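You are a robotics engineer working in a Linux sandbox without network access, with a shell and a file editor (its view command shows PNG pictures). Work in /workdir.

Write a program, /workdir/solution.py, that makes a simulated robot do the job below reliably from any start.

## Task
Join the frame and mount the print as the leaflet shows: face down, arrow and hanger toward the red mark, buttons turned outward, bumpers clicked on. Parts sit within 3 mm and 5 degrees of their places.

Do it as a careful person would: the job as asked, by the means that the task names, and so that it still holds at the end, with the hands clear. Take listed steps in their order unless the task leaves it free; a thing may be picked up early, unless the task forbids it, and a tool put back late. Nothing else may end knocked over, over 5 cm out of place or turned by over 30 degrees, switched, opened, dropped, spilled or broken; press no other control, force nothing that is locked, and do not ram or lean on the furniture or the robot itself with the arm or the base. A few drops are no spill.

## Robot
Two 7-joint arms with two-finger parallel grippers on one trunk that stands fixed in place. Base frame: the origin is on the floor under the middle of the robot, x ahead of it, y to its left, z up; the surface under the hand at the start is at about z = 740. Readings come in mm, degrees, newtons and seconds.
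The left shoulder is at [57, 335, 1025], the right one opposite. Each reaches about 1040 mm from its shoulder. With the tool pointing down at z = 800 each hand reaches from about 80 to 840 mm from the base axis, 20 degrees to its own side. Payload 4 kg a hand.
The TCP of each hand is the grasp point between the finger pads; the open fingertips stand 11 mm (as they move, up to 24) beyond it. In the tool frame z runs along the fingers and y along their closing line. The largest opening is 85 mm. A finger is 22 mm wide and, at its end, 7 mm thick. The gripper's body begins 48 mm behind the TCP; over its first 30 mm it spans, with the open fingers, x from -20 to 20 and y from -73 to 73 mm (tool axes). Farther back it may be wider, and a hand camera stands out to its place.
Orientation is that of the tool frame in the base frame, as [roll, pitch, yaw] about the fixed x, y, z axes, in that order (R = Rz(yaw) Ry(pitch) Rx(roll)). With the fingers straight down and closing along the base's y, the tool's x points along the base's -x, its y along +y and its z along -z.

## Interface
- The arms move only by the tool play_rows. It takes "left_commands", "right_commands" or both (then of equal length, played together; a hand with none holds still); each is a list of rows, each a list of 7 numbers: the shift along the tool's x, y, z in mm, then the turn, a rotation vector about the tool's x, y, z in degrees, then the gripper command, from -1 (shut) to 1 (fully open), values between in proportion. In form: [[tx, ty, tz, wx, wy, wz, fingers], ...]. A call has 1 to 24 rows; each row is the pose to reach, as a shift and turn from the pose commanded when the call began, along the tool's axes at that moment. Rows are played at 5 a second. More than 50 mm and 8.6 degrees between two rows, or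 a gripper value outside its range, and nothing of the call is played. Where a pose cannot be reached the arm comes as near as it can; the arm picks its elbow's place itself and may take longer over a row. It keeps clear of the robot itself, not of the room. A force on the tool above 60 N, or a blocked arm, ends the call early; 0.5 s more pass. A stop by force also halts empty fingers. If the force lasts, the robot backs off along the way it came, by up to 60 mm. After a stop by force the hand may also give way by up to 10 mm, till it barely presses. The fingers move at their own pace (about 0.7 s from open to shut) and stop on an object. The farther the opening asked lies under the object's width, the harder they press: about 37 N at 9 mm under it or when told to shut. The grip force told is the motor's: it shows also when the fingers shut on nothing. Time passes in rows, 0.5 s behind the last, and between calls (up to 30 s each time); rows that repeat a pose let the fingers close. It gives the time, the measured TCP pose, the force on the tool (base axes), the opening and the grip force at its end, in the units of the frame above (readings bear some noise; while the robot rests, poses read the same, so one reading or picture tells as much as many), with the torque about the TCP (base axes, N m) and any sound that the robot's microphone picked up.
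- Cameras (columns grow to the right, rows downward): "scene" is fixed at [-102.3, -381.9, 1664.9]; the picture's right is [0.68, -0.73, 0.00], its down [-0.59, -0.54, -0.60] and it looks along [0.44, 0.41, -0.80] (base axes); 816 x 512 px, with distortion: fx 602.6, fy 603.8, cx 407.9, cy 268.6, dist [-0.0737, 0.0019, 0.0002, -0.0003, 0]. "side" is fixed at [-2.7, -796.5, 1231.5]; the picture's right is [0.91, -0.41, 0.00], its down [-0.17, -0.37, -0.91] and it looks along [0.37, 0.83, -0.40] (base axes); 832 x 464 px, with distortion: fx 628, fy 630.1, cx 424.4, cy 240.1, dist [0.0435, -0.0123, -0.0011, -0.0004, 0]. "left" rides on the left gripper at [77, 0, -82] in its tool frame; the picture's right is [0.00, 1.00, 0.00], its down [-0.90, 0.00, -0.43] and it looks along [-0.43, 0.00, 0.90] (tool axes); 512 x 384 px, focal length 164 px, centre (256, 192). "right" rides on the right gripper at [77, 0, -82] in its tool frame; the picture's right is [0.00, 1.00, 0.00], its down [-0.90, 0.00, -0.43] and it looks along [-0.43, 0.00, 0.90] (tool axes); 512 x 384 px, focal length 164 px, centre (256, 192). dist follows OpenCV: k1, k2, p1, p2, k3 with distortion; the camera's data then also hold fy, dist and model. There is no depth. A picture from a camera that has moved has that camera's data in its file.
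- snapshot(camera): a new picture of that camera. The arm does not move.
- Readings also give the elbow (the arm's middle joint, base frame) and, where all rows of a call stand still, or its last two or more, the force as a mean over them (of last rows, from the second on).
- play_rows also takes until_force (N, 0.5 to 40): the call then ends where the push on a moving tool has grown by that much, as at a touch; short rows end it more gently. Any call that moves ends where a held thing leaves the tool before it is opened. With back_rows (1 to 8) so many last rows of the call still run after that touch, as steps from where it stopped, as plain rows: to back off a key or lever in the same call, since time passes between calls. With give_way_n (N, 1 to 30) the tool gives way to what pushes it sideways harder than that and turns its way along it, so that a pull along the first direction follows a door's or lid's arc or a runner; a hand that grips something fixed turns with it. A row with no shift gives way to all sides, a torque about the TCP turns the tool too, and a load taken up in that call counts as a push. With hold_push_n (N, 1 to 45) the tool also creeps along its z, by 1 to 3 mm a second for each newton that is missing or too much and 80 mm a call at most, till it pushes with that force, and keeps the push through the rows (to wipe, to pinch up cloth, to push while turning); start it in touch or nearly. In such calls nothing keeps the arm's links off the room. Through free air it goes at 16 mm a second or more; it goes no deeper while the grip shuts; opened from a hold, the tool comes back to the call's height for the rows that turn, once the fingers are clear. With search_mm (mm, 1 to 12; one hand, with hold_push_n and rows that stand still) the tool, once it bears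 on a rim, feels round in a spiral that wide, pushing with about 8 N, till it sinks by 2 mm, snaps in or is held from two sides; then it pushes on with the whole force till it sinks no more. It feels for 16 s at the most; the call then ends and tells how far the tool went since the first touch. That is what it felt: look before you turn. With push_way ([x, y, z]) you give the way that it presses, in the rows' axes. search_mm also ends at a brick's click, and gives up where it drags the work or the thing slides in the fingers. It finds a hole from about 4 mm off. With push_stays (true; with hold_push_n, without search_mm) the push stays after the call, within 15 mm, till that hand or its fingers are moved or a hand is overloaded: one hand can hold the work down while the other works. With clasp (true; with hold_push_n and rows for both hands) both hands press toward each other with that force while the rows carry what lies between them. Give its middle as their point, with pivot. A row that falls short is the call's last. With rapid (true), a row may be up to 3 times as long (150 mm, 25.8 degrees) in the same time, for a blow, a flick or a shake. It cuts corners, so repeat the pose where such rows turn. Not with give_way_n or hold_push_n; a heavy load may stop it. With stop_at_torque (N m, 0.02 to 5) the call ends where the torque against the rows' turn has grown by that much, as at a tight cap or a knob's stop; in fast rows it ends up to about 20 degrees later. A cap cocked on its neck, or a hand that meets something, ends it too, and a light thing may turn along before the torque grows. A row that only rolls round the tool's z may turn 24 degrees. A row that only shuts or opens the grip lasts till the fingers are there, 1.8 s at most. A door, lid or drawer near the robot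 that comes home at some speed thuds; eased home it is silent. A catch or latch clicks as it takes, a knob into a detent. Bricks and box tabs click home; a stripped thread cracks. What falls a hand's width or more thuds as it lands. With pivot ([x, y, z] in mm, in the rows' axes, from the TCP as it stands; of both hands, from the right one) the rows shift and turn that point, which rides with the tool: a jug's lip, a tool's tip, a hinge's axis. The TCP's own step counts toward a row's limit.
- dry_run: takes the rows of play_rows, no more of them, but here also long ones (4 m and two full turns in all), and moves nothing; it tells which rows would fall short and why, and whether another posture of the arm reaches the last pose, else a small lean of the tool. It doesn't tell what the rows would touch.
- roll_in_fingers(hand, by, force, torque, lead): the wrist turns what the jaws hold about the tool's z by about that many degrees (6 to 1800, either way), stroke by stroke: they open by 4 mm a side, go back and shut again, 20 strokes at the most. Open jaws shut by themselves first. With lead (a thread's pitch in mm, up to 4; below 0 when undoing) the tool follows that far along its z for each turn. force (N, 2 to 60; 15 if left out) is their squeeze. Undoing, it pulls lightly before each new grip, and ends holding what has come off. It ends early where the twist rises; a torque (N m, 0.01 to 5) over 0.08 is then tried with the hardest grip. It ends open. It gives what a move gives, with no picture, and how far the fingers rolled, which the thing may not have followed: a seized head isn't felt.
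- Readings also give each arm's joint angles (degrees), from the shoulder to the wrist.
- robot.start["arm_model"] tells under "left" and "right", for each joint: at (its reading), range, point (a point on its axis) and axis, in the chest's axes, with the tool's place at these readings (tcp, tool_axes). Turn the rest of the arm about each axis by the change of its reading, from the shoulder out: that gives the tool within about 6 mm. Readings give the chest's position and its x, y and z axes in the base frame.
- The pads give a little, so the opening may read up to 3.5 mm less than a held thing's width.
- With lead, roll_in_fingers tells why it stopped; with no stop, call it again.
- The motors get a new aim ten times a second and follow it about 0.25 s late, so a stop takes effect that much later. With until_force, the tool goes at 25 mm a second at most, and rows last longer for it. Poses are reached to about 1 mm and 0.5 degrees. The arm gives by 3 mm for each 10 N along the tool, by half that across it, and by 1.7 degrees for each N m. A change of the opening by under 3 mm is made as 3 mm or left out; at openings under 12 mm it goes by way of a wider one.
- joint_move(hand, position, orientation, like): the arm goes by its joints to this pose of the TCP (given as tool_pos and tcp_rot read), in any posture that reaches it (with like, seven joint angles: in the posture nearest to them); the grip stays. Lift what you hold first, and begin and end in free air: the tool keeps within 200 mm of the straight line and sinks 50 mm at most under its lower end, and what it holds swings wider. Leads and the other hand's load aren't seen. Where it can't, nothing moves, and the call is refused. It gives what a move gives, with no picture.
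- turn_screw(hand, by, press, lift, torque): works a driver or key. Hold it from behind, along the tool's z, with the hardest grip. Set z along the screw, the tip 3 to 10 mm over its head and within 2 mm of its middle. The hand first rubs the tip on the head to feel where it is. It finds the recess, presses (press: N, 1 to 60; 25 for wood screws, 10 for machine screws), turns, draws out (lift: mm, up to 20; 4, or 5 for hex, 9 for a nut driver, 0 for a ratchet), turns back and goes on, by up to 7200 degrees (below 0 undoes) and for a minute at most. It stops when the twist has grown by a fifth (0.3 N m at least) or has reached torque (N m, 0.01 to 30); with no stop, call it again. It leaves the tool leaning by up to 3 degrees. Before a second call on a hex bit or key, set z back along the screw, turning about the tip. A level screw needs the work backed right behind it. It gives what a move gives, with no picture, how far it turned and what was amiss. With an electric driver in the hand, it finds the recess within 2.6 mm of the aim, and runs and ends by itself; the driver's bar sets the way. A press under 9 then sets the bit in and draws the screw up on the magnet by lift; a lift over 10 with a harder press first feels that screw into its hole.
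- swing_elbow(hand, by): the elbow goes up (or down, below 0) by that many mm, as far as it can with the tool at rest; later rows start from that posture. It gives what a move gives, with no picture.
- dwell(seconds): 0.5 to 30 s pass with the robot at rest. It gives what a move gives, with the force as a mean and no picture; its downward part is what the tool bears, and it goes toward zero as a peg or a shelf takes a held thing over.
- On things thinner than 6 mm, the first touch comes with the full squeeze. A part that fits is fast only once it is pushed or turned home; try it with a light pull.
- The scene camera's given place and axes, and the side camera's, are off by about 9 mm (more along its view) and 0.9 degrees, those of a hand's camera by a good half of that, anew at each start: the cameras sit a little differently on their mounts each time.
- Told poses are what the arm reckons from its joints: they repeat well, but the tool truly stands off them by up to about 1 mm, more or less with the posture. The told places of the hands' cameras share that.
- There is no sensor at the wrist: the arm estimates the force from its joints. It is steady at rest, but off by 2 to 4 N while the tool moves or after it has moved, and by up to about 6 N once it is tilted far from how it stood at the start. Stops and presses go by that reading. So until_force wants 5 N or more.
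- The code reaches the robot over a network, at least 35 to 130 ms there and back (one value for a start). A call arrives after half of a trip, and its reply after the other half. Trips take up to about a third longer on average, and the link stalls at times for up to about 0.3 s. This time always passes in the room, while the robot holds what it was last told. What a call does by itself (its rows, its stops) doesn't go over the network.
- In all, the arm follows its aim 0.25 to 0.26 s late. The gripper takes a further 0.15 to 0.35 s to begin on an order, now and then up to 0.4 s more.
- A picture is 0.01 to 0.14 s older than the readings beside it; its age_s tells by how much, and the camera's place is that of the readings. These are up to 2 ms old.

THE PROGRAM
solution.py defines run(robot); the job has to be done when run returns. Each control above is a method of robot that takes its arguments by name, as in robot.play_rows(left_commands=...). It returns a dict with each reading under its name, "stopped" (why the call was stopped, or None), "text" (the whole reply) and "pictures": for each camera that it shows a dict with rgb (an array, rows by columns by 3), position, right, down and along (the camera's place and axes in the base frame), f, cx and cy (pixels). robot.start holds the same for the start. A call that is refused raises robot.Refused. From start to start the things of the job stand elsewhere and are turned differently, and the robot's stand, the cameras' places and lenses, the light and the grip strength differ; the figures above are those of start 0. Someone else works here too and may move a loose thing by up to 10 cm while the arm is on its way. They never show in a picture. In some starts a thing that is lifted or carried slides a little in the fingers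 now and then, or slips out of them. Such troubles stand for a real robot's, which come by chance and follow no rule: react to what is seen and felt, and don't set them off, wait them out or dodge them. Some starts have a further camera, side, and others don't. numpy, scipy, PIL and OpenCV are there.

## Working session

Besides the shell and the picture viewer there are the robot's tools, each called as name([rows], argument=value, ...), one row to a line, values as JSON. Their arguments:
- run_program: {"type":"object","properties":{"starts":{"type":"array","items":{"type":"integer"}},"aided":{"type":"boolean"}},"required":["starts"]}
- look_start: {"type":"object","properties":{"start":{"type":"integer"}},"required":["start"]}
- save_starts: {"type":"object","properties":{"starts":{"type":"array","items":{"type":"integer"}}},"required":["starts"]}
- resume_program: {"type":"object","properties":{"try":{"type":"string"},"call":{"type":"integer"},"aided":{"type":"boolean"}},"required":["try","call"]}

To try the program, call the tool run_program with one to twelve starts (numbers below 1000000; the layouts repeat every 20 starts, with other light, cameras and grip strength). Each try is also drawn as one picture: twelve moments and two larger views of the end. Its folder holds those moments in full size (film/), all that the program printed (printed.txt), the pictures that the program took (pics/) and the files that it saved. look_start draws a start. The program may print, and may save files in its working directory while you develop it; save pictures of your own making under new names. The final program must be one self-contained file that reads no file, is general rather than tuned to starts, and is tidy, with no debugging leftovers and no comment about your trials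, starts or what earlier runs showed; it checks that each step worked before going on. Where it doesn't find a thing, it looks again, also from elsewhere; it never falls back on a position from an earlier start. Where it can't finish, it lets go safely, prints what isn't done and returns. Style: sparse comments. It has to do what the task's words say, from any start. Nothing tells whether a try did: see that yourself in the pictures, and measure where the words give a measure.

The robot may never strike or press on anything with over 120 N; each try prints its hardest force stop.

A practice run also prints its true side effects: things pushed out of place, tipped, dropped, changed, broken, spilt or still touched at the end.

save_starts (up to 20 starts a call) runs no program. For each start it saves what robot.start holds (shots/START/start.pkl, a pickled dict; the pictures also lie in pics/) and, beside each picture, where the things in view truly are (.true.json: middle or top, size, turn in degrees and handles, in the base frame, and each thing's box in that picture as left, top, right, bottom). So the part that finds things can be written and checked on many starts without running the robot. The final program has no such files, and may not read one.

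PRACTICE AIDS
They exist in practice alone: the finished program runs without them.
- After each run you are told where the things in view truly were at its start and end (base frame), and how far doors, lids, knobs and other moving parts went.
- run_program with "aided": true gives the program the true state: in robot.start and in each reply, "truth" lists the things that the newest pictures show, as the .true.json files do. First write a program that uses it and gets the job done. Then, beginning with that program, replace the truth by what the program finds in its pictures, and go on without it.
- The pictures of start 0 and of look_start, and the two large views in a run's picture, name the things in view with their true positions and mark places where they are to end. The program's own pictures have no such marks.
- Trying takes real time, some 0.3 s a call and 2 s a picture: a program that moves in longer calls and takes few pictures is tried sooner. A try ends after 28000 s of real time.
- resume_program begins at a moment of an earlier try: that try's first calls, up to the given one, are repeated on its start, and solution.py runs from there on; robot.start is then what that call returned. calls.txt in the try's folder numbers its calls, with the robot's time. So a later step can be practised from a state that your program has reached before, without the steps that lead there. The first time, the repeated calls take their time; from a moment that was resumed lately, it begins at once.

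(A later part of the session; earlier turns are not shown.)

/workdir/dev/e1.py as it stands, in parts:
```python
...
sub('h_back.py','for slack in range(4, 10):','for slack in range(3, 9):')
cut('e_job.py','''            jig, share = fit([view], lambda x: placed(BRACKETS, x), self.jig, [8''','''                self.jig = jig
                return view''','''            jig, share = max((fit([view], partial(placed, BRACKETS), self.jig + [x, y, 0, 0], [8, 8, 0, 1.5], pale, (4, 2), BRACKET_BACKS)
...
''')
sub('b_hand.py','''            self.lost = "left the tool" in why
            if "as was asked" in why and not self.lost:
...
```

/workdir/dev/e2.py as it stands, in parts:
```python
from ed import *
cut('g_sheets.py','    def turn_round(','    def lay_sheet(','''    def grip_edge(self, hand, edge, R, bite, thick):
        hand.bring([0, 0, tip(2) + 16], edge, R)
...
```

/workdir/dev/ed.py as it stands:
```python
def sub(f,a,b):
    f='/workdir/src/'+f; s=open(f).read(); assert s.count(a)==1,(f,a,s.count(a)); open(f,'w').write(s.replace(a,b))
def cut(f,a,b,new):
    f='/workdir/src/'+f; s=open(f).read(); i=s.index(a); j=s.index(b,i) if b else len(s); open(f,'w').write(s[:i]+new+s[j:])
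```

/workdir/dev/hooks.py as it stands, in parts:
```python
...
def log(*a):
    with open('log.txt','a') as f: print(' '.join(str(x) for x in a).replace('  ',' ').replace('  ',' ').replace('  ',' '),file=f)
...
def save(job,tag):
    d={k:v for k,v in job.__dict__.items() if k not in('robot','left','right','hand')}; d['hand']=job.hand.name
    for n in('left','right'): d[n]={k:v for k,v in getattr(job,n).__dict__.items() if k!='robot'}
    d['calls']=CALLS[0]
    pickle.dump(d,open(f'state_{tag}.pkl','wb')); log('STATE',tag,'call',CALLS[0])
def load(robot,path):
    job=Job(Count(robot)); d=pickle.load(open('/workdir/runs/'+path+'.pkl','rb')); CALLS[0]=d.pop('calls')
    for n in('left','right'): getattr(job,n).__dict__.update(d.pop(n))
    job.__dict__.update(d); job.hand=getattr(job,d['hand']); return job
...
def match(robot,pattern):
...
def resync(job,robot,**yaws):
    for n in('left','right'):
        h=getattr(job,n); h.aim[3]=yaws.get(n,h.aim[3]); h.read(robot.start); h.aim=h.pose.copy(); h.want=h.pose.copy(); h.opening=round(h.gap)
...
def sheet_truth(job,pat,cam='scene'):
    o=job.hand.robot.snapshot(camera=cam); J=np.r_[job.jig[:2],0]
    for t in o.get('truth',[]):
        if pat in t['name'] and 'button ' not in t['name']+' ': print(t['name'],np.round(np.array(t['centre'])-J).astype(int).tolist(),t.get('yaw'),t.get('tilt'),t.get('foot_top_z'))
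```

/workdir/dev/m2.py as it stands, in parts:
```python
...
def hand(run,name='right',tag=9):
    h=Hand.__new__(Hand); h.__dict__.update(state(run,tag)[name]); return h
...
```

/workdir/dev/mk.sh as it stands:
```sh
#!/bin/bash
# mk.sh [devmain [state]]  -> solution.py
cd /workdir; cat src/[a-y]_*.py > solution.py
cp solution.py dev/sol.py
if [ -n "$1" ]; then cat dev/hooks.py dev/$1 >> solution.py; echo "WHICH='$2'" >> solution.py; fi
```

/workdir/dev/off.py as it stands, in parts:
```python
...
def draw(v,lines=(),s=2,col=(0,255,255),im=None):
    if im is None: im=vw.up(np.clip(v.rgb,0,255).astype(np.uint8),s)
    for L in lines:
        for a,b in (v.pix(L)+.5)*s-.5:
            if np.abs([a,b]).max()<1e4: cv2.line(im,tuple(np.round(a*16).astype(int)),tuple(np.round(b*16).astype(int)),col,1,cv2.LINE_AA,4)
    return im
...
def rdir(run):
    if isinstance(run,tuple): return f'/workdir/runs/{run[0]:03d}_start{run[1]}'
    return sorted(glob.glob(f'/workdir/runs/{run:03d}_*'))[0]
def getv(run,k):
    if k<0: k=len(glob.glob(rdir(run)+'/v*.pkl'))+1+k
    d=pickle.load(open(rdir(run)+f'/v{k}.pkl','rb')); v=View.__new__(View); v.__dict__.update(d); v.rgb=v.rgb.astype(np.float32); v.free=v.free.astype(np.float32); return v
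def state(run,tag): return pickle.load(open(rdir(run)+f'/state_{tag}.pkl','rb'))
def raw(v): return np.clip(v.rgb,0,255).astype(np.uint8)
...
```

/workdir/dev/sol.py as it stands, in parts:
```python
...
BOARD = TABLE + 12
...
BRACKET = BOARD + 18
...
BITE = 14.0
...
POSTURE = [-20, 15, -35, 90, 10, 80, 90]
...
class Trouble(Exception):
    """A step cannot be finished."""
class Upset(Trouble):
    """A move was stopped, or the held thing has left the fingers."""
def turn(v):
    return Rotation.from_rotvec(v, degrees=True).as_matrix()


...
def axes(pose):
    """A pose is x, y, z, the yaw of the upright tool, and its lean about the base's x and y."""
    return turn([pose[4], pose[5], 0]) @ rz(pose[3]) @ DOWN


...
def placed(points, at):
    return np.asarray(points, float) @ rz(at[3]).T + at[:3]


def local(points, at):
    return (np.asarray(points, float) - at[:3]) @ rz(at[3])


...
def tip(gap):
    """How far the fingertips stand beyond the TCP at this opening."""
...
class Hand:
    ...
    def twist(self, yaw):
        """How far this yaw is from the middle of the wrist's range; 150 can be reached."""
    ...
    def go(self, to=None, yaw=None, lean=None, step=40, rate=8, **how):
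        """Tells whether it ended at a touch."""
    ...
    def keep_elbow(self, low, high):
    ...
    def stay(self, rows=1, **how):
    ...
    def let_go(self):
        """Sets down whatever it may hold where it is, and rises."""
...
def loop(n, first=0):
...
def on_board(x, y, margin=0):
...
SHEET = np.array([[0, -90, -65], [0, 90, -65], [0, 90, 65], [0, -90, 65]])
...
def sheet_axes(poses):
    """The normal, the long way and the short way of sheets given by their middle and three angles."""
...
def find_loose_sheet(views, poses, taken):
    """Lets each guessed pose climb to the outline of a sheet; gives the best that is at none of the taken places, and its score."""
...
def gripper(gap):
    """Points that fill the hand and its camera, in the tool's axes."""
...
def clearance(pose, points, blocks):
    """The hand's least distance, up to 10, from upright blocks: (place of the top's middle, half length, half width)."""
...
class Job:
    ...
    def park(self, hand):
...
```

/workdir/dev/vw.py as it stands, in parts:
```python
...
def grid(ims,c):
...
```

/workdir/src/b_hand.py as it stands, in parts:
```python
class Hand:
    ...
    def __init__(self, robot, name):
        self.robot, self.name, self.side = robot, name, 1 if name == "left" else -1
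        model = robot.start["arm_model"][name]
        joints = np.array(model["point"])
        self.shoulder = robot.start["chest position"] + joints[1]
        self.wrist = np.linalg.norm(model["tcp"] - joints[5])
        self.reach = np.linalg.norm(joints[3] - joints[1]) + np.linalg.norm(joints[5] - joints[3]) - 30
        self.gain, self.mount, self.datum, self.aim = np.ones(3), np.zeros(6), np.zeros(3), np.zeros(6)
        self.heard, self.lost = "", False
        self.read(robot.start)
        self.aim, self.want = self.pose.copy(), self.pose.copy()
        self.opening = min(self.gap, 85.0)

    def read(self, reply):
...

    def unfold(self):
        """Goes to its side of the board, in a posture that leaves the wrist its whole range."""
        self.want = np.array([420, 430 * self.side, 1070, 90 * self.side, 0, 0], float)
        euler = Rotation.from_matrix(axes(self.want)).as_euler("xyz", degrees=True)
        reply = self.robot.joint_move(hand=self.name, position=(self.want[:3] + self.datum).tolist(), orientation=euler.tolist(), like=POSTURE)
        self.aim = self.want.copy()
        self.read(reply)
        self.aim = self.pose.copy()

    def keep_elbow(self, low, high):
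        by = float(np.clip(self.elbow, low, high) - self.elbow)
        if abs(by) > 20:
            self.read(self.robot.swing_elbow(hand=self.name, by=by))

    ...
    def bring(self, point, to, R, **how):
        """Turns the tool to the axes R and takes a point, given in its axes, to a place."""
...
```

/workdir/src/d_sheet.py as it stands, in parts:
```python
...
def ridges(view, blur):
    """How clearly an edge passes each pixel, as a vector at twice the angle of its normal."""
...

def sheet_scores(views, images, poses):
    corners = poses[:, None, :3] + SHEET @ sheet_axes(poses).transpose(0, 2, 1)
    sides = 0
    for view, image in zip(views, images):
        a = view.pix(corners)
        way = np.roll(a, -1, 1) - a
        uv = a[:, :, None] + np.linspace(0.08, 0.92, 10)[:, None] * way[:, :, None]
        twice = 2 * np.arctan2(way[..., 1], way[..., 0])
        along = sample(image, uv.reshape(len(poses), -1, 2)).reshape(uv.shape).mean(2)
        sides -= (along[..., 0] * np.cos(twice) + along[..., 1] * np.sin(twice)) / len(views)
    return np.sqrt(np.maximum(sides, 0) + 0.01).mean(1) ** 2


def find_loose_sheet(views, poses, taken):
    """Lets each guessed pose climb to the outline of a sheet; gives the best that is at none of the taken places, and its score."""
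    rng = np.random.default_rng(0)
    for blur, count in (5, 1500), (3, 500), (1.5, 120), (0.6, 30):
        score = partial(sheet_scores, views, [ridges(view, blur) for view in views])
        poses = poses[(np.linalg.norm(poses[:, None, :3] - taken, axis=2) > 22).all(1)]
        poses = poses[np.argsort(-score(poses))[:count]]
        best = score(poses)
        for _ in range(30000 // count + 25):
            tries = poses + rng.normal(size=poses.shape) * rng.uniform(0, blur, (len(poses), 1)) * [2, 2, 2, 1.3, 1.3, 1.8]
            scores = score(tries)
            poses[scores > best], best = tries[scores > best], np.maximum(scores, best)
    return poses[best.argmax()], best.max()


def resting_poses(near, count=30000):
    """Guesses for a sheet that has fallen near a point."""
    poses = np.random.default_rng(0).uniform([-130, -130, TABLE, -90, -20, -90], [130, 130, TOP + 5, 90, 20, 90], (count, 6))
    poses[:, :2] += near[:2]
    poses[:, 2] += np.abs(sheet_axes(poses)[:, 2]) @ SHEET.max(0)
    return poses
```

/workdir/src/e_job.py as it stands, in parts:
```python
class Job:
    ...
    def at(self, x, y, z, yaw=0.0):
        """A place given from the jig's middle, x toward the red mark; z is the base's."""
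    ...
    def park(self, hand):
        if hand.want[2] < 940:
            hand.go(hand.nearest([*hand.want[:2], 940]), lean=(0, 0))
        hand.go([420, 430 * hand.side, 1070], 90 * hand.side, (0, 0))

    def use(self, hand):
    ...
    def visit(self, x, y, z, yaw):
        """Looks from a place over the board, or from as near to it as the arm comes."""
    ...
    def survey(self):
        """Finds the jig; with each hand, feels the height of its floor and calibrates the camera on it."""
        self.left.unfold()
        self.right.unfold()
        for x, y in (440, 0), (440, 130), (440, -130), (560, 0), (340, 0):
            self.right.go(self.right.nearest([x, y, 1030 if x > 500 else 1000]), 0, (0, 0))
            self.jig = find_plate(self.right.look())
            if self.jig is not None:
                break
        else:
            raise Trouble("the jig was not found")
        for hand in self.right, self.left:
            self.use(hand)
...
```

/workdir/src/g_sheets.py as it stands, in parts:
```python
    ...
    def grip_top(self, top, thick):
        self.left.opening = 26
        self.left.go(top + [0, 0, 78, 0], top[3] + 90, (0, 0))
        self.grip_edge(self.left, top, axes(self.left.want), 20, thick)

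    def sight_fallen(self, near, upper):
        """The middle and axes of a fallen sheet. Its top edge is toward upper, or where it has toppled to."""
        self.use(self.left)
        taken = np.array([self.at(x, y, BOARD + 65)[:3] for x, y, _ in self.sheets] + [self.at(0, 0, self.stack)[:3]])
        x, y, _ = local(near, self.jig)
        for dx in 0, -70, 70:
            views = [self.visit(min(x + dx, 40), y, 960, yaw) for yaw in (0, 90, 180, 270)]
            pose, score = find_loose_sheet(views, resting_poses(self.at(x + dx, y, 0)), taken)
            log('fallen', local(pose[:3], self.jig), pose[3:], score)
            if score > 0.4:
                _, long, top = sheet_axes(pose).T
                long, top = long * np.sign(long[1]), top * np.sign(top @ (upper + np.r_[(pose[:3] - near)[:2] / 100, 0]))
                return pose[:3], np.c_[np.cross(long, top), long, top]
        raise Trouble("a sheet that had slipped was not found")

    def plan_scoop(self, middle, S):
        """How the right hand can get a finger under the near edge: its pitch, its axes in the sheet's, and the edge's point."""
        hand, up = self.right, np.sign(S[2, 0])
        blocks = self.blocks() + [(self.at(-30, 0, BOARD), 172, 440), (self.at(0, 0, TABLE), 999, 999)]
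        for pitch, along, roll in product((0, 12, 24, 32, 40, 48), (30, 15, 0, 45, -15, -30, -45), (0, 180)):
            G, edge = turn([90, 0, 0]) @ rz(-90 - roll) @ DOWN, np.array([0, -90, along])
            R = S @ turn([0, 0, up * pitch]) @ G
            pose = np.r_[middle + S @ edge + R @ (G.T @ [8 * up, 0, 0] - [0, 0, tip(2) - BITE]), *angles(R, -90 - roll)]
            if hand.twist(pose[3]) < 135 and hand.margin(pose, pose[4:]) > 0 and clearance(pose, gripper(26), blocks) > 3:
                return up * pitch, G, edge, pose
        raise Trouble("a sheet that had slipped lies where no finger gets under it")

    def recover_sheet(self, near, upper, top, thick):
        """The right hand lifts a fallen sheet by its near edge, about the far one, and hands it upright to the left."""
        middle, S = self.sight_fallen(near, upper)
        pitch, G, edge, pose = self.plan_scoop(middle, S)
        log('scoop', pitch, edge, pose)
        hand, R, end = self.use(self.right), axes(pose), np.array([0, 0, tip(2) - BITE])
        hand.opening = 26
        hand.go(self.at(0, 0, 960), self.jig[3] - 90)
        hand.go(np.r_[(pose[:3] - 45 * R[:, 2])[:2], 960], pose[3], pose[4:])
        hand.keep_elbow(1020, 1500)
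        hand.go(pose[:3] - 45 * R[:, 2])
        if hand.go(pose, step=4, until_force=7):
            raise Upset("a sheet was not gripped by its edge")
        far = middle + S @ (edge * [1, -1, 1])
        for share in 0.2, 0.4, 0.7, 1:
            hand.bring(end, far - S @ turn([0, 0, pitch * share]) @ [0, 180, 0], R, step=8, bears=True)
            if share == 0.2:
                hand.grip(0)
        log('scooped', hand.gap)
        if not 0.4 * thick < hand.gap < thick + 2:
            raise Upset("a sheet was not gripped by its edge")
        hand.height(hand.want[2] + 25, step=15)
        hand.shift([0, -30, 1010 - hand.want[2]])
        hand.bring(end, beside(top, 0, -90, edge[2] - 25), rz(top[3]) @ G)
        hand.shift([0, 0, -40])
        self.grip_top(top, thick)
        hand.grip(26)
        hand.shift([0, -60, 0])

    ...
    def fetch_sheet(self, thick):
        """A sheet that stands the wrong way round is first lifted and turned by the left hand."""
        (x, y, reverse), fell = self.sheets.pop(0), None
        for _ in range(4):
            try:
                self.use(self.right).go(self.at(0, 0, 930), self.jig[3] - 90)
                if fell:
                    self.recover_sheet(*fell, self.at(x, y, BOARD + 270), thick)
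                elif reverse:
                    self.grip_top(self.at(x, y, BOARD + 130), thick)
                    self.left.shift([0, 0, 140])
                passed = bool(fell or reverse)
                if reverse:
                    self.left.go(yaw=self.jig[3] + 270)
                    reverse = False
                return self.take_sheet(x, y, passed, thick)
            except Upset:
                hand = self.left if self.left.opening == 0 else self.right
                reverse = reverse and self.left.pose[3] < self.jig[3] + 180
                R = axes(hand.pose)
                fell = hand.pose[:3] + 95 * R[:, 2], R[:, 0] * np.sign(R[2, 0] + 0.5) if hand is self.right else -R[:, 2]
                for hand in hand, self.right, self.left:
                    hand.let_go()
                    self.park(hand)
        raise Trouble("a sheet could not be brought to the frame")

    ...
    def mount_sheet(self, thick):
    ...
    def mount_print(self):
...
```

```bash
cd /workdir/dev; python3 - <<'E'
from ed import *
sub('g_sheets.py','''        for pitch, along, roll in product((0, 12, 24, 32, 40, 48), (30, 15, 0, 45, -15, -30, -45), (0, 180)):
            G, edge = turn([90, 0, 0]) @''','''        for pitch, skew, along, roll in product((0, 12, 24, 32, 40, 48), (0, -12, 12, -24, 24), (30, 15, 0, 45, -15, -30, -45), (0, 180)):
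            G, edge = turn([90 + skew, 0, 0]) @''')
sub('g_sheets.py','''            if hand.twist(pose[3]) < 135 and hand.margin''','''            if hand.twist(pose[3]) < 140 and R[1, 2] > 0.6 and hand.margin''')
sub('g_sheets.py','''        hand.keep_elbow(1020, 1500)
        hand.go(pose[:3] - 45 * R[:, 2])
''','''        for over in 50, 0:
            hand.go(pose[:3] - 45 * R[:, 2] + [0, 0, over])
            hand.keep_elbow(950 + over, 1500)
''')
E
cat >> hooks.py <<'E'
def drop_after(job,name,when):
    "practice only: opens the fingers when the held hand passes a condition"
    h=getattr(job,name); base=h.play
    def p(poses,**how):
        if h.opening==0:
            for k,q in enumerate(poses):
                if when(np.r_[local(q[:3],job.jig)[:2],q[2:]]):
                    del h.play
                    if k: base(poses[:k],**how)
                    h.opening=12; h.stay(3); h.opening=0; h.stay(); h.lost=True; h.want=h.pose.copy(); log('DROPPED',h.pose); raise Upset('dropped')
        return base(poses,**how)
    h.play=p
def watch(job):
    _sf=job.sight_fallen
    def sf(*a):
        try: r=_sf(*a); print('seen',local(r[0],job.jig+[0,0,-BRACKET,0]),r[1].T.ravel()); return r
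        finally: sheet_truth(job,job.pat,'left'); save(job,'x')
    job.sight_fallen=sf
    _ts=job.take_sheet
    def ts(x,y,passed,t):
        if passed: sheet_truth(job,job.pat)
        _ts(x,y,passed,t)
    job.take_sheet=ts
E
cat > t11.py <<'E'
def run(robot):
    job=load(robot,'047_start55/state_5'); resync(job,robot,left=90,right=-90)
    job.left.opening=0; job.left.lost=True; job.pat='print'; watch(job)
    once=[1]; _gt=job.grip_top
    def gt(top,thick):
        if once: once.pop(); raise Upset('as it happened')
        _gt(top,thick)
    job.grip_top=gt
    job.mount_print()
    job.pat='back'; drop_after(job,'right',lambda q:q[1]<120 and q[4]>80)
    try: job.mount_sheet(3)
    except Trouble as e: print(e)
    job.park(job.hand)
E
cd ..; dev/mk.sh t11.py
```

```text
(no output)
```

resume_program(try="047_start55", call=618, aided=true)

```text
start 55: the program crashed; ended at 905 s after 29 calls; force stops 0; side effects: none; picture: runs/056_start55/film.png
truly, at the start (base frame, mm): long moulding middle [569.0, -258.0, 760.0], turned 77.0 degrees; long moulding middle [355.0, -200.0, 761.0], turned -90.0 degrees; short moulding middle [408.0, -148.0, 761.0], turned 91.0 degrees; short moulding middle [269.0, -289.0, 761.0], turned 65.0 degrees; butterfly key middle [331.0, 259.0, 758.0], turned 0.0 degrees; butterfly key middle [279.0, 186.0, 758.0], turned -25.0 degrees; butterfly key middle [268.0, 16.0, 758.0], turned 50.0 degrees; butterfly key middle [550.0, 13.0, 758.0], turned 10.0 degrees; acrylic sheet middle [252.0, 395.0, 817.0], turned -90.0 degrees; large window mount middle [338.0, 395.0, 817.0], turned -90.0 degrees; river print middle [423.0, 395.0, 817.0], turned 90.0 degrees; buttoned back middle [507.0, 395.0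, 817.0], turned -90.0 degrees; wall bumper middle [260.0, 155.0, 757.0], turned 27.0 degrees; wall bumper middle [264.0, 91.0, 757.0], turned 163.0 degrees; upper right frame button middle [504.0, 353.0, 871.0], turned to -0.0 degrees (shut 90.0, open 0.0); right frame button middle [505.0, 316.0, 815.0], turned to -0.0 degrees (shut 90.0, open 0.0)
truly, at the end (base frame, mm): long moulding middle [340.0, 99.0, 771.0], turned -90.0 degrees; long moulding middle [495.0, 100.0, 771.0], turned 90.0 degrees; short moulding middle [418.0, 202.0, 771.0], turned -180.0 degrees; short moulding middle [418.0, -2.0, 771.0], turned 0.0 degrees; butterfly key middle [499.0, -6.0, 775.0], turned 45.0 degrees; butterfly key middle [337.0, 206.0, 775.0], turned 46.0 degrees; butterfly key middle [499.0, 206.0, 775.0], turned 135.0 degrees; butterfly key middle [337.0, -6.0, 775.0], turned 139.0 degrees; acrylic sheet middle [417.0, 101.0, 768.0], turned -90.0 degrees; large window mount middle [417.0, 101.0, 770.0], turned -90.0 degrees; river print middle [421.0, 395.0, 827.0], turned 90.0 degrees; buttoned back middle [507.0, 395.0, 817.0], turned -90.0 degrees; wall bumper middle [260.0, 155.0, 757.0], turned 27.0 degrees; wall bumper middle [264.0, 91.0, 757.0], turned 163.0 degrees; upper left frame button middle [503.0, 433.0, 871.0], turned to -0.0 degrees (shut 90.0, open 0.0); upper right frame button middle [503.0, 353.0, 871.0], turned to -0.0 degrees (shut 90.0, open 0.0)
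truly, parts that move: upper right frame button turns from 90 (shut) to 0 (open) degrees: -0 at the start, -0 to -0 on the way, -0 at the end; right frame button turns from 90 (shut) to 0 (open) degrees: -0 at the start, -0 to -0 on the way, -0 at the end; upper left frame button turns from 90 (shut) to 0 (open) degrees: -0 at the start, -0 to -0 on the way, -0 at the end
seen [  2.67 295.12 824.97] [ 1.   -0.    0.01  0.    0.99  0.12 -0.01 -0.12  0.99]
river print [2, 294, 827] 90.0 89 [752.0, 902.0]
Traceback (most recent call last):
  File "solution.py", line 1698, in run
    job.mount_print()
    ~~~~~~~~~~~~~~~^^
  File "solution.py", line 1509, in mount_print
    self.mount_sheet(1)
    ~~~~~~~~~~~~~~~~^^^
  File "solution.py", line 1499, in mount_sheet
    self.fetch_sheet(thick)
    ~~~~~~~~~~~~~~~~^^^^^^^
  File "solution.py", line 1427, in fetch_sheet
    self.recover_sheet(*fell, self.at(x, y, BOARD + 270), thick)
    ~~~~~~~~~~~~~~~~~~^^^^^^^^^^^^^^^^^^^^^^^^^^^^^^^^^^^^^^^^^^
  File "solution.py", line 1376, in recover_sheet
    middle, S = self.sight_fallen(near, upper)
                ~~~~~~~~~~~~~~~~~^^^^^^^^^^^^^
  File "solution.py", line 1683, in sf
    finally: sheet_truth(job,job.pat,'left'); save(job,'x')
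                                              ~~~~^^^^^^^^^
  File "solution.py", line 1634, in save
    pickle.dump(d,open(f'state_{tag}.pkl','wb')); log('STATE',tag,'call',CALLS[0])
    ~~~~~~~~~~~^^^^^^^^^^^^^^^^^^^^^^^^^^^^^^^^^
AttributeError: Can't get local object 'watch.<locals>.sf'
```

```bash
cd /workdir; sed -i "s/if k not in('robot','left','right','hand')}/if k not in('robot','left','right','hand') and not callable(v)}/; s/.__dict__.items() if k!='robot'}/.__dict__.items() if k!='robot' and not callable(v)}/" dev/hooks.py; dev/mk.sh t11.py
```

```text
(no output)
```

resume_program(try="047_start55", call=618, aided=true)

```text
start 55: the program ran to its end; ended at 1177 s after 196 calls; force stops 0; side effects: none; picture: runs/057_start55/film.png
truly, at the start (base frame, mm): long moulding middle [569.0, -258.0, 760.0], turned 77.0 degrees; long moulding middle [355.0, -200.0, 761.0], turned -90.0 degrees; short moulding middle [408.0, -148.0, 761.0], turned 91.0 degrees; short moulding middle [269.0, -289.0, 761.0], turned 65.0 degrees; butterfly key middle [331.0, 259.0, 758.0], turned 0.0 degrees; butterfly key middle [279.0, 186.0, 758.0], turned -25.0 degrees; butterfly key middle [268.0, 16.0, 758.0], turned 50.0 degrees; butterfly key middle [550.0, 13.0, 758.0], turned 10.0 degrees; acrylic sheet middle [252.0, 395.0, 817.0], turned -90.0 degrees; large window mount middle [338.0, 395.0, 817.0], turned -90.0 degrees; river print middle [423.0, 395.0, 817.0], turned 90.0 degrees; buttoned back middle [507.0, 395.0, 817.0], turned -90.0 degrees; wall bumper middle [260.0, 155.0, 757.0], turned 27.0 degrees; wall bumper middle [264.0, 91.0, 757.0], turned 163.0 degrees; upper right frame button middle [504.0, 353.0, 871.0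], turned to -0.0 degrees (shut 90.0, open 0.0); right frame button middle [505.0, 316.0, 815.0], turned to -0.0 degrees (shut 90.0, open 0.0)
truly, at the end (base frame, mm): long moulding middle [341.0, 100.0, 771.0], turned -90.0 degrees; long moulding middle [495.0, 100.0, 771.0], turned 90.0 degrees; short moulding middle [418.0, 202.0, 771.0], turned -180.0 degrees; short moulding middle [418.0, -2.0, 771.0], turned 0.0 degrees; butterfly key middle [499.0, -6.0, 775.0], turned 45.0 degrees; butterfly key middle [337.0, 206.0, 775.0], turned 46.0 degrees; butterfly key middle [499.0, 207.0, 775.0], turned 135.0 degrees; butterfly key middle [337.0, -6.0, 775.0], turned 135.0 degrees; acrylic sheet middle [418.0, 101.0, 768.0], turned -90.0 degrees; large window mount middle [418.0, 101.0, 770.0], turned -90.0 degrees; river print middle [418.0, 101.0, 771.0], turned -90.0 degrees; buttoned back middle [439.0, 321.0, 772.0], turned -90.0 degrees; wall bumper middle [260.0, 155.0, 757.0], turned 27.0 degrees; wall bumper middle [264.0, 91.0, 757.0], turned 163.0 degrees; left frame button middle [437.0, 400.0, 770.0], turned to 0.0 degrees (shut 90.0, open 0.0); upper right frame button middle [385.0, 279.0, 773.0], turned to 0.0 degrees (shut 90.0, open 0.0)
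truly, parts that move: upper right frame button turns from 90 (shut) to 0 (open) degrees: -0 at the start, -0 to -0 on the way, 0 at the end; right frame button turns from 90 (shut) to 0 (open) degrees: -0 at the start, -0 to -0 on the way, 0 at the end; upper left frame button turns from 90 (shut) to 0 (open) degrees: -0 at the start, -0 to -0 on the way, 0 at the end; lower right frame button turns from 90 (shut) to 0 (open) degrees: 0 at the start, 0 to 0 on the way, 0 at the end; left frame button turns from 90 (shut) to 0 (open) degrees: 0 at the start, 0 to 0 on the way, 0 at the end; lower left frame button turns from 90 (shut) to 0 (open) degrees: 0 at the start, 0 to 0 on the way, 0 at the end
seen [  2.82 295.19 824.79] [ 1.   -0.    0.01  0.    0.99  0.12 -0.01 -0.12  0.99]
river print [2, 294, 827] 90.0 89 [752.0, 902.0]
river print [5, 296, 960] -90.0 90 [895.0, 1025.0]
seen [ 20.64 220.28 777.81] [ 0.06 -0.    1.   -0.    1.    0.   -1.   -0.    0.06]
buttoned back [20, 220, 772] -90.0 176 [763.0, 781.0]
a sheet that had slipped lies where no finger gets under it
```

```bash
cd /workdir/dev; cat > t12.py <<'E'
def run(robot):
    job=match(robot,'04[47]_start*/state_7'); resync(job,robot); watch(job)
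    for pat,t,h,when in PLAN:
        job.pat=pat; drop_after(job,h,when); print('--',pat)
        try: job.mount_print() if pat=='print' else job.mount_sheet(t)
        except Trouble as e: print(e); job.hand.let_go(); job.park(job.hand)
        getattr(job,h).__dict__.pop('play',0)
    job.park(job.hand)
PLAN=[('acryl',2,'right',lambda q:q[2]>900 and q[4]>80),('window',2,'right',lambda q:q[1]<170 and q[4]>80),('print',1,'left',lambda q:q[2]>1020),('back',3,'right',lambda q:q[3]<-130 and q[4]>60)]
E
cd ..; dev/mk.sh t12.py
```

```text
(no output)
```

resume_program(try="047_start47", call=452, aided=true)

```text
start 47: the program ran to its end; ended at 1182 s after 342 calls; force stops 0; side effects: none; picture: runs/058_start47/film.png
truly, at the start (base frame, mm): long moulding middle [577.0, -335.0, 761.0], turned 78.0 degrees; long moulding middle [405.0, -300.0, 761.0], turned -90.0 degrees; short moulding middle [485.0, -300.0, 761.0], turned -90.0 degrees; short moulding middle [295.0, -332.0, 761.0], turned -122.0 degrees; butterfly key middle [301.0, 0.0, 758.0], turned -33.0 degrees; butterfly key middle [328.0, -100.0, 758.0], turned 79.0 degrees; butterfly key middle [338.0, 26.0, 758.0], turned -93.0 degrees; butterfly key middle [302.0, -130.0, 758.0], turned -90.0 degrees; acrylic sheet middle [302.0, 295.0, 817.0], turned -90.0 degrees; large window mount middle [388.0, 295.0, 817.0], turned -90.0 degrees; river print middle [473.0, 295.0, 817.0], turned 90.0 degrees; buttoned back middle [557.0, 295.0, 817.0], turned -90.0 degrees; wall bumper middle [318.0, 90.0, 757.0], turned -122.0 degrees; wall bumper middle [333.0, -40.0, 757.0], turned 20.0 degrees; upper right frame button middle [554.0, 253.0, 871.0], turned to -0.0 degrees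 (shut 90.0, open 0.0); upper left frame button middle [554.0, 333.0, 871.0], turned to -0.0 degrees (shut 90.0, open 0.0)
truly, at the end (base frame, mm): long moulding middle [545.0, 0.0, 771.0], turned 90.0 degrees; long moulding middle [391.0, 0.0, 771.0], turned -90.0 degrees; short moulding middle [468.0, 102.0, 771.0], turned -180.0 degrees; short moulding middle [468.0, -102.0, 771.0], turned 0.0 degrees; butterfly key middle [387.0, 106.0, 775.0], turned 44.0 degrees; butterfly key middle [549.0, -106.0, 775.0], turned -135.0 degrees; butterfly key middle [387.0, -106.0, 775.0], turned -44.0 degrees; acrylic sheet middle [300.0, 291.0, 817.0], turned -90.0 degrees; large window mount middle [469.0, 103.0, 782.0], turned -92.0 degrees; river print middle [405.0, 294.0, 771.0], turned 91.0 degrees; buttoned back middle [503.0, 62.0, 787.0], turned -108.0 degrees; wall bumper middle [318.0, 90.0, 757.0], turned -122.0 degrees; wall bumper middle [333.0, -40.0, 757.0], turned 20.0 degrees; left frame button middle [529.0, 136.0, 790.0], turned to 0.0 degrees (shut 90.0, open 0.0); lower left frame button middle [465.0, 119.0, 790.0], turned to 0.0 degrees (shut 90.0, open 0.0); baby t-shirt middle [735.0, 371.0, 775.0], its own corners (two of the hem, then the upper outer ends) [[767.0, 393.0, 745.0], [785.0, 324.0, 745.0], [774.0, 309.0, 745.0], [671.0, 419.0, 745.0]], the middle of its top edge [732.0, 327.0, 782.0], 22% lying open
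truly, parts that move: upper right frame button turns from 90 (shut) to 0 (open) degrees: -0 at the start, -0 to -0 on the way, 0 at the end; upper left frame button turns from 90 (shut) to 0 (open) degrees: -0 at the start, -0 to -0 on the way, -0 at the end; right frame button turns from 90 (shut) to 0 (open) degrees: 0 at the start, 0 to 0 on the way, 0 at the end; left frame button turns from 90 (shut) to 0 (open) degrees: 0 at the start, 0 to 0 on the way, 0 at the end; lower right frame button turns from 90 (shut) to 0 (open) degrees: 0 at the start, 0 to 0 on the way, 0 at the end; lower left frame button turns from 90 (shut) to 0 (open) degrees: 0 at the start, 0 to 0 on the way, 0 at the end
-- acryl
seen [-206.26  422.63  789.23] [-0.84 -0.    0.54 -0.37  0.73 -0.58 -0.39 -0.69 -0.61]
acrylic sheet [-168, 292, 817] -90.0 92 [752.0, 882.0]
seen [-228.6   336.84  807.9 ] [ 0.99 -0.   -0.14  0.    1.    0.02  0.14 -0.02  0.99]
acrylic sheet [-168, 292, 817] -90.0 92 [752.0, 882.0]
the right hand cannot reach where it was sent
-- window
seen [-38.2  283.79 818.1 ] [ 0.73  0.   -0.68 -0.    1.   -0.    0.68  0.    0.73]
large window mount [-37, 285, 817] -90.0 47 [769.0, 866.0]
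large window mount [-77, 295, 952] -90.0 90 [882.0, 1022.0]
the right hand cannot reach where it was sent
-- print
seen [-62.72 294.8  772.45] [ 0.01  0.    1.   -0.01  1.   -0.   -1.   -0.01  0.01]
river print [-63, 295, 771] 91.0 0 [770.0, 771.0]
a sheet that had slipped lies where no finger gets under it
-- back
seen [ 33.78  58.47 785.49] [-0.01  0.   -1.    0.32  0.95 -0.    0.95 -0.32 -0.01]
buttoned back [33, 59, 787] -109.0 1 [781.0, 793.0]
seen [ 34.2   59.73 785.19] [-0.01  0.01 -1.    0.32  0.95  0.01  0.95 -0.32 -0.01]
buttoned back [34, 60, 787] -109.0 1 [781.0, 793.0]
seen [ 34.27  60.65 785.31] [-0.01  0.   -1.    0.31  0.95 -0.    0.95 -0.31 -0.01]
buttoned back [34, 61, 787] -109.0 1 [781.0, 793.0]
a sheet could not be brought to the frame
```

```bash
cd /workdir; f(){ sed -E 's/ T \[[^]]*\]//' | cut -c1-210; }; grep -E "^(fallen|scoop|DROPPED|!!|edge)|out of reach|leant|short" runs/058_start47/log.txt | f; grep -n "^scoop " runs/058_start47/log.txt | cut -d: -f1
```

```text
edge 2.0
DROPPED [301.9 194.1 892.5 -90. 90. 0. ]
fallen [-206.26 422.63 19.23] [ 27.14 -35.38 41.41] 0.551750870012359
scoop 0.0 [ 0 -90 30] [ 279.81 328.38 832.91 -104.27 48.6 24.92]
!! r [ 296.54 295.73 858.97 -104.27 48.6 24.92] pose [ 304.5 307.9 883.8 -104.57 50.71 24.13] Upset('the right hand met something')
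fallen [-228.6 336.84 37.9 ] [-0.22 1.4 8.15] 0.6386955721678019
scoop -0.0 [ 0 -90 30] [234.83 235.18 836.29 -98.37 91.4 -0.35]
#530 r [234.66 190.19 835.19 -98.37 91.4 -0.35] err [ 1.24 2.21 38.11 -0.02 -0.04 0.51] gap 25.5 el 1148 F [ 0.4 -0.5 2.5] ['right hand out of reach, approached as far as the arm can: row 1 (row 1: joint 6, 7 a
#531 r [234.66 190.19 835.19 -98.37 91.4 -0.35] err [ 1.44 3.41 25.61 -0.15 -0.49 0.56] gap 25.5 el 1137 F [ 1.6 -2.4 4.7] ['right hand out of reach, approached as far as the arm can: row 1 (row 1: joint 6, 7 a
#532 r [234.66 190.19 835.19 -98.37 91.4 -0.35] err [ 1.84 3.41 20.81 -0.15 -0.51 0.56] gap 25.5 el 1132 F [ 1.3 -1.3 3.1] ['right hand out of reach, approached as far as the arm can: row 1 (row 1: joint 6, 7 a
edge 1.5
DROPPED [389.6 193.3 905.7 -90.1 89.99 0. ]
fallen [-38.2 283.79 48.1 ] [ 0.12 -0.1 42.79] 0.9006358203596208
scoop -0.0 [ 0 -90 15] [ 435.4 183.26 836.19 -125.09 80.27 11.77]
scooped 1.5
edge 1.5
edge 1.5
#605 r [389.31 -16.09 955. -90.03 90. -0.05] err [ 1.19 36.49 8. 0.28 -0.2 0.37] gap 1.5 el 1244 F [ 1.1 -0.9 2.3] ['right hand out of reach, approached as far as the arm can: row 6 (row 6: joint 6, 7 at its en
#606 r [389.31 -16.09 955. -90.03 90. -0.05] err [ 2.49 31.69 7. -0.16 -0.45 0.37] gap 1.5 el 1244 F [ 1.7 -1.4 2.4] ['right hand out of reach, approached as far as the arm can: row 1 (row 1: joint 6, 7 at its 
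#607 r [389.31 -16.09 955. -90.03 90. -0.05] err [ 3.29 27.59 7.4 -0.17 -0.45 0.37] gap 1.5 el 1244 F [ 1.8 -0.3 2. ] ['right hand out of reach, approached as far as the arm can: row 1 (row 1: joint 6, 7 at its
#610 r [389.31 -16.09 765. -90.03 90. -0.05] err [ 7.19 27.09 176.9 -0.5 -1.31 1.16] gap 1.5 el 1227 F [ 1.6 -2. 2.8] {'until_force': 8} ['right hand out of reach, approached as far as the arm can: row 3 (row 3
edge 1.2
DROPPED [474.25 293.75 991.1 90.2 0.1 0.2 ]
fallen [-62.72 294.8 2.45] [ 0.6 -0.01 90.66] 0.9799178927076422
edge 3.2
DROPPED [ 536.6 -43.5 944.3 -128.09 83.52 0.22]
fallen [33.78 58.47 15.49] [-18.59 -0. 90.84] 0.7859067596306699
scoop -48.0 [ 0 -90 30] [ 501.07 -38.22 797.59 -198.92 40.02 -12.74]
scooped 0.0
fallen [34.2 59.73 15.19] [-18.62 0.31 -89.3 ] 0.7933085380116333
scoop -48.0 [ 0 -90 30] [ 501.39 -37.02 796.87 -198.89 40.28 -12.97]
scooped 0.0
fallen [34.27 60.65 15.31] [-18.31 -0.11 -89.54] 0.7820185013258804
scoop -48.0 [ 0 -90 30] [ 501.96 -36. 797.79 -198.48 39.88 -12.81]
scooped 0.0
40
69
117
235
270
305
```

```bash
cd /workdir; f(){ sed -E 's/err \[[^]]*\]//; s/ T \[[^]]*\]//; s/ F \[[^]]*\]//; s/\[.right hand out.*\] q/OUT q/; s/gap [0-9.]+//' | cut -c1-130; }; sed -n '70,76p;118,160p' runs/058_start47/log.txt | grep -E "^#[0-9]+ r" | f; cd dev; cat > oac.py <<'E'
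from off import *
J=state(58,'x')['jig']
L=[l for l in open(rdir(58)+'/log.txt') if l.startswith(('VIEW','fallen'))]
i=[k for k,l in enumerate(L) if l.startswith('fallen')][0]; ks=[int(l.split()[1]) for l in L[i-4:i]]
vs=[getv(58,k) for k in ks]
g=np.r_[placed([-168,292,0],J)[:2],817,0,0,2]+np.random.default_rng(1).normal(size=(300,6))*2
p,s=find_loose_sheet(vs,g,np.zeros((1,3))); print(p-np.r_[J[:2],0,0,0,0],s)
C=p[:3]+SHEET@sheet_axes(p).T
vw.save('a',vw.grid([raw(v)[:300,56:456] for v in vs]+[draw(v,[C[loop(4)]],1,(255,0,255))[:300,56:456] for v in vs],4))
E
python3 oac.py
```

```text
#527 r [467.62 -1.2 960. -89.98 0. 0. ]   el 1375 q [ 49 33 18 78 -10 71 59]
#528 r [234.66 190.19 960. -98.37 91.4 -0.35]   el 1255 q [ 57 57 9 138 -141 108 175]
#529 r [234.66 190.19 885.19 -98.37 91.4 -0.35]   el 1160 q [ 61 71 13 133 -143 118 175]
#530 r [234.66 190.19 835.19 -98.37 91.4 -0.35]   el 1148 OUT q [ 61 73 13 132 -144 118 175]
#531 r [234.66 190.19 835.19 -98.37 91.4 -0.35]   el 1137 OUT q [ 61 74 12 130 -144 118 175]
#532 r [234.66 190.19 835.19 -98.37 91.4 -0.35]   el 1132 OUT q [ 61 75 12 130 -144 118 176]
#576 r [467.55 -1.14 960. -90.03 0. 0. ]   el 1339 q [ 69 41 56 79 -34 78 78]
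#577 r [ 441.85 139.26 960. -125.09 80.27 11.77]   el 1280 q [ 36 52 22 105 -106 92 108]
#578 r [ 441.85 139.26 893.13 -125.09 80.27 11.77]   el 1226 q [ 35 61 21 103 -108 94 115]
#579 r [ 441.85 139.26 843.13 -125.09 80.27 11.77]   el 1185 q [ 34 67 19 102 -110 94 119]
#580 r [ 435.4 183.26 836.19 -125.09 80.27 11.77]   el 1178 {'until_force': 7} q [ 38 68 18 98 -114 90 117]
#581 r [ 441.27 183.26 830.75 -125.09 80.27 11.77]   el 1172 {'bears': True} q [ 38 69 18 97 -114 90 116]
#582 r [ 441.27 183.26 830.75 -125.09 80.27 11.77]   el 1172 {'bears': True} q [ 38 69 18 97 -114 90 116]
#583 r [ 441.27 183.26 830.75 -125.09 80.27 11.77]   el 1172 {'bears': True} q [ 38 69 18 97 -114 90 116]
#584 r [ 441.27 183.26 830.75 -125.09 80.27 11.77]   el 1172 {'bears': True} q [ 38 69 18 97 -114 90 116]
#585 r [ 441.27 183.26 830.75 -125.09 80.27 11.77]   el 1172 {'bears': True} q [ 38 69 18 97 -114 90 116]
#586 r [ 441.27 183.26 855.75 -125.09 80.27 11.77]   el 1195 q [ 38 66 18 99 -113 90 115]
#587 r [ 441.27 153.26 1010. -125.09 80.27 11.77]   el 1315 q [ 37 46 22 104 -104 88 101]
#588 r [ 389.44 193.99 1014.01 -90.03 78. -0.05]   el 1348 q [ 52 39 27 117 -118 78 148]
#589 r [389.44 193.99 974.01 -90.03 78. -0.05]   el 1318 q [ 52 45 26 117 -122 83 153]
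#594 r [389.61 194.11 973.98 -90.01 78.06 -0.03]   el 1319 {'bears': True} q [ 52 45 26 117 -122 82 153]
#595 r [389.44 133.99 974.01 -90.03 78. -0.05]   el 1325 q [ 46 44 28 123 -116 89 157]
#597 r [ 389.41 148.78 1075. -90.03 90. -0.05]   el 1355 q [ 46 38 26 122 -118 93 152]
#598 r [389.42 163.78 995. -90.03 90. -0.05]   el 1291 q [ 45 50 22 120 -123 98 162]
#599 r [389.44 193.78 995. -90.03 90. -0.05]   el 1290 {'until_force': 7} q [ 47 51 20 118 -126 95 160]
#600 r [389.44 193.78 995. -90.03 90. -0.05]   el 1291 {'bears': True} q [ 48 50 20 118 -127 95 160]
#604 r [389.44 193.78 995. -90.03 90. -0.05]   el 1291 q [ 48 50 20 118 -127 95 160]
#605 r [389.31 -16.09 955. -90.03 90. -0.05]   el 1244 OUT q [ 31 58 34 128 -102 117 176]
#606 r [389.31 -16.09 955. -90.03 90. -0.05]   el 1244 OUT q [ 31 58 34 128 -102 118 175]
#607 r [389.31 -16.09 955. -90.03 90. -0.05]   el 1244 OUT q [ 30 58 34 128 -101 118 175]
#610 r [389.31 -16.09 765. -90.03 90. -0.05]   el 1227 {'until_force': 8} OUT q [ 30 61 33 126 -101 117 176]
#611 r [389.31 -16.09 765. -90.03 90. -0.05]   el 1227 {'bears': True} q [ 30 61 33 126 -101 117 176]
#612 r [389.31 -16.09 850. -90.03 90. -0.05]   el 1333 q [ 21 43 22 127 -97 102 165]
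#613 r [389.31 -16.09 850. -90.03 90. -0.05]   el 935 q [-45 103 -62 120 -38 18 155]
#614 r [389.31 -16.09 940. -90.03 0. 0. ]   el 1404 q [46 26 3 93 -2 61 48]
#615 r [ 420. -430. 1070. -90. 0. 0.]   el 1440 q [ 0 9 19 92 -3 80 109]
#616 r [467.54 -21.14 880. -90.03 0. -0. ]   el 1361 q [42 37 7 87 -5 57 57]
[-168.05  290.42  820.97    1.01   -1.49   -1.19] 0.4377639718486653
```

View /workdir/view/a.png

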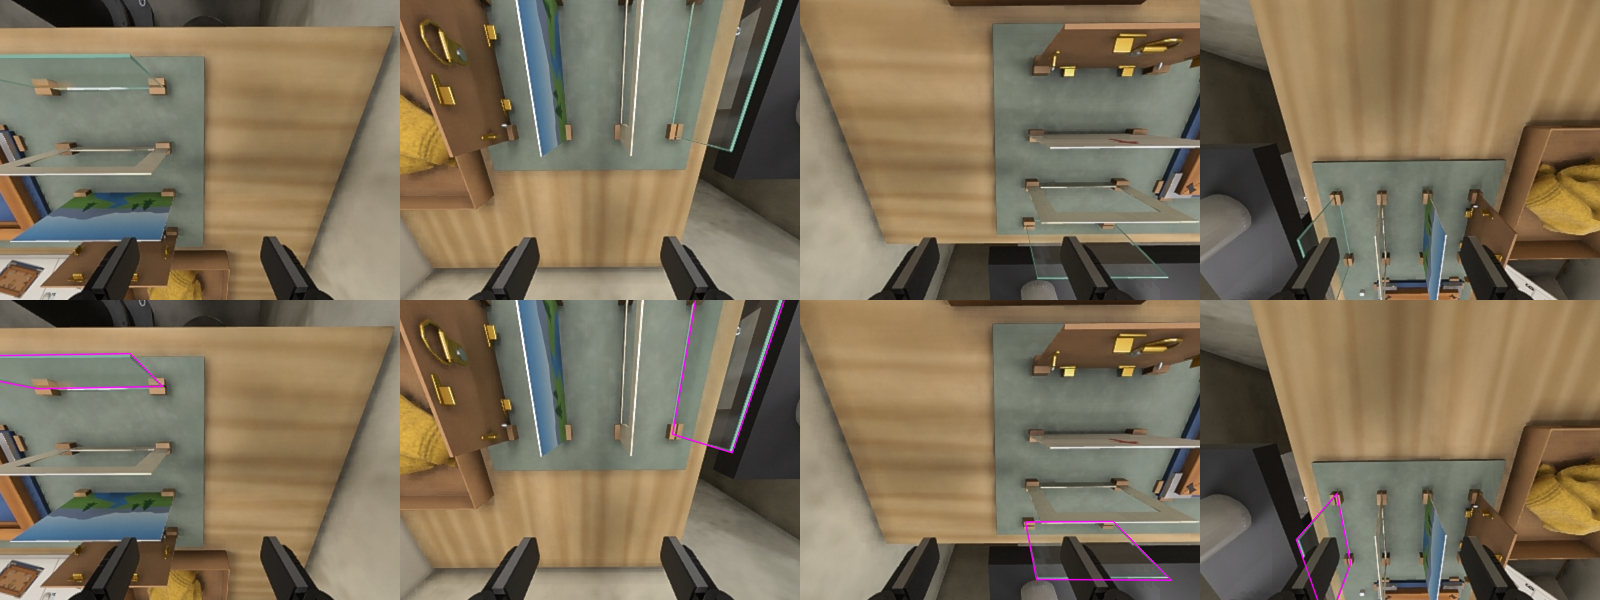

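```bash
cd /workdir/dev; cat > e3.py <<'E'
from ed import *
cut('b_hand.py','    def unfold(self):','    def keep_elbow','''    def unfold(self, pose):
        """Goes to a pose in a posture that leaves the wrist its whole range."""
        self.want = np.array(pose, float)
        euler = Rotation.from_matrix(axes(self.want)).as_euler("xyz", degrees=True)
        reply = self.robot.joint_move(hand=self.name, position=(self.want[:3] + self.datum).tolist(), orientation=euler.tolist(), like=POSTURE)
        self.aim = self.want.copy()
        self.read(reply)
        self.aim = self.pose.copy()

''')
sub('b_hand.py','''        self.heard, self.lost = "", False
''','''        self.home = np.array([420, 430 * self.side, 1070, 90 * self.side, 0, 0])
        self.heard, self.lost = "", False
''')
sub('e_job.py','''        hand.go([420, 430 * hand.side, 1070], 90 * hand.side, (0, 0))''','''        hand.go(hand.home, hand.home[3], (0, 0))''')
sub('e_job.py','''        self.left.unfold()
        self.right.unfold()
''','''        for hand in self.left, self.right:
            hand.unfold(hand.home)
''')
cut('d_sheet.py','def find_loose_sheet','def resting_poses','''def find_loose_sheet(views, poses, weight):
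    """Lets each guessed pose climb to the outline of a sheet; gives the best and its score, weighted by place."""
    rng = np.random.default_rng(0)
    for blur, count in (5, 1500), (3, 500), (1.5, 120), (0.6, 30):
        score = partial(sheet_scores, views, [ridges(view, blur) for view in views], weight)
        poses = poses[np.argsort(-score(poses))[:count]]
        best = score(poses)
        for _ in range(30000 // count + 25):
            tries = poses + rng.normal(size=poses.shape) * rng.uniform(0, blur, (len(poses), 1)) * [2, 2, 2, 1.3, 1.3, 1.8]
            scores = score(tries)
            poses[scores > best], best = tries[scores > best], np.maximum(scores, best)
    return poses[best.argmax()], best.max()


''')
sub('d_sheet.py','def sheet_scores(views, images, poses):','def sheet_scores(views, images, weight, poses):')
sub('d_sheet.py','return np.sqrt(np.maximum(sides, 0) + 0.01).mean(1) ** 2','return weight(poses[:, :3]) * np.sqrt(np.maximum(sides, 0) + 0.01).mean(1) ** 2')
cut('g_sheets.py','    def sight_fallen','    def plan_scoop','''    def face_racks(self):
        """From this posture the right arm turns its tool level without flipping the wrist."""
        hand = self.use(self.right)
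        hand.opening = 26
        hand.go(self.at(0, 0, 940), self.jig[3] - 90, (0, 0))
        hand.unfold(hand.want)

    def sight_fallen(self, near, upper, rack):
        """The middle and axes of a fallen sheet. Its top edge is toward upper, or where it has toppled to."""
        taken = [self.at(x, y, BOARD + 65)[:3] for x, y, _ in self.sheets] + [self.at(0, 0, self.stack)[:3]]

        def weight(middles):
            free = (np.linalg.norm(middles[:, None] - taken, axis=2) > 22).all(1) & on_board(*local(middles, self.jig).T[:2])
            return free * np.where(np.linalg.norm(middles - rack[:3], axis=1) < 15, 1.3, 1)
        self.use(self.left)
        x, y, _ = local(near, self.jig)
        for dx in 0, -70, 70:
            views = [self.visit(min(x + dx, 40), y, 960, yaw) for yaw in (0, 90, 180, 270)]
            pose, score = find_loose_sheet(views, np.r_[resting_poses(self.at(x + dx, y, 0)), [[*rack, 0, 0]] * 50], weight)
            log('fallen', local(pose[:3], self.jig), pose[3:], score)
            if score > 0.5:
                _, long, top = sheet_axes(pose).T
                long, top = long * np.sign(long[1]), top * np.sign(top @ (upper + np.r_[(pose[:3] - near)[:2] / 100, 0]))
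                return pose[:3] - [0, 0, 2 - 2 * abs(top[2])], np.c_[np.cross(long, top), long, top]
        raise Trouble("a sheet that had slipped was not found")

''')
sub('g_sheets.py','(G.T @ [8 * up, 0, 0]','(G.T @ [10 * up, 0, 0]')
sub('g_sheets.py','clearance(pose, gripper(26), blocks) > 3','clearance(pose, gripper(26), blocks) > (0.5 if pitch > 24 else 3)')
sub('g_sheets.py','def recover_sheet(self, near, upper, top, thick):','def recover_sheet(self, middle, S, top, thick):')
sub('g_sheets.py','''        middle, S = self.sight_fallen(near, upper)
''','')
sub('g_sheets.py','''        hand, R, end = self.use(self.right), axes(pose), np.array([0, 0, tip(2) - BITE])
        hand.opening = 26
        hand.go(self.at(0, 0, 960), self.jig[3] - 90)
        hand.go(np.r_[(pose[:3] - 45 * R[:, 2])[:2], 960], pose[3], pose[4:])
''','''        hand, R, end = self.right, axes(pose), np.array([0, 0, tip(2) - BITE])
        self.face_racks()
        hand.go(np.r_[(pose[:3] - 45 * R[:, 2])[:2], 940], pose[3], pose[4:])
''')
sub('g_sheets.py','''        hand.opening = 26
        hand.bring([0, 0, tip(2) - BITE], self.at(x, y - 135, z + 80), R)
''','''        self.face_racks()
        hand.bring([0, 0, tip(2) - BITE], self.at(x, y - 135, z + 80), R)
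''')
sub('g_sheets.py','''                self.use(self.right).go(self.at(0, 0, 930), self.jig[3] - 90)
                if fell:
                    self.recover_sheet(*fell, self.at''','''                self.left.opening = 26
                if fell:
                    self.recover_sheet(*self.sight_fallen(*fell, self.at(x, y, BOARD + 65)), self.at''')
E
python3 e3.py; cd ..; dev/mk.sh t12.py
```

```text
(no output)
```

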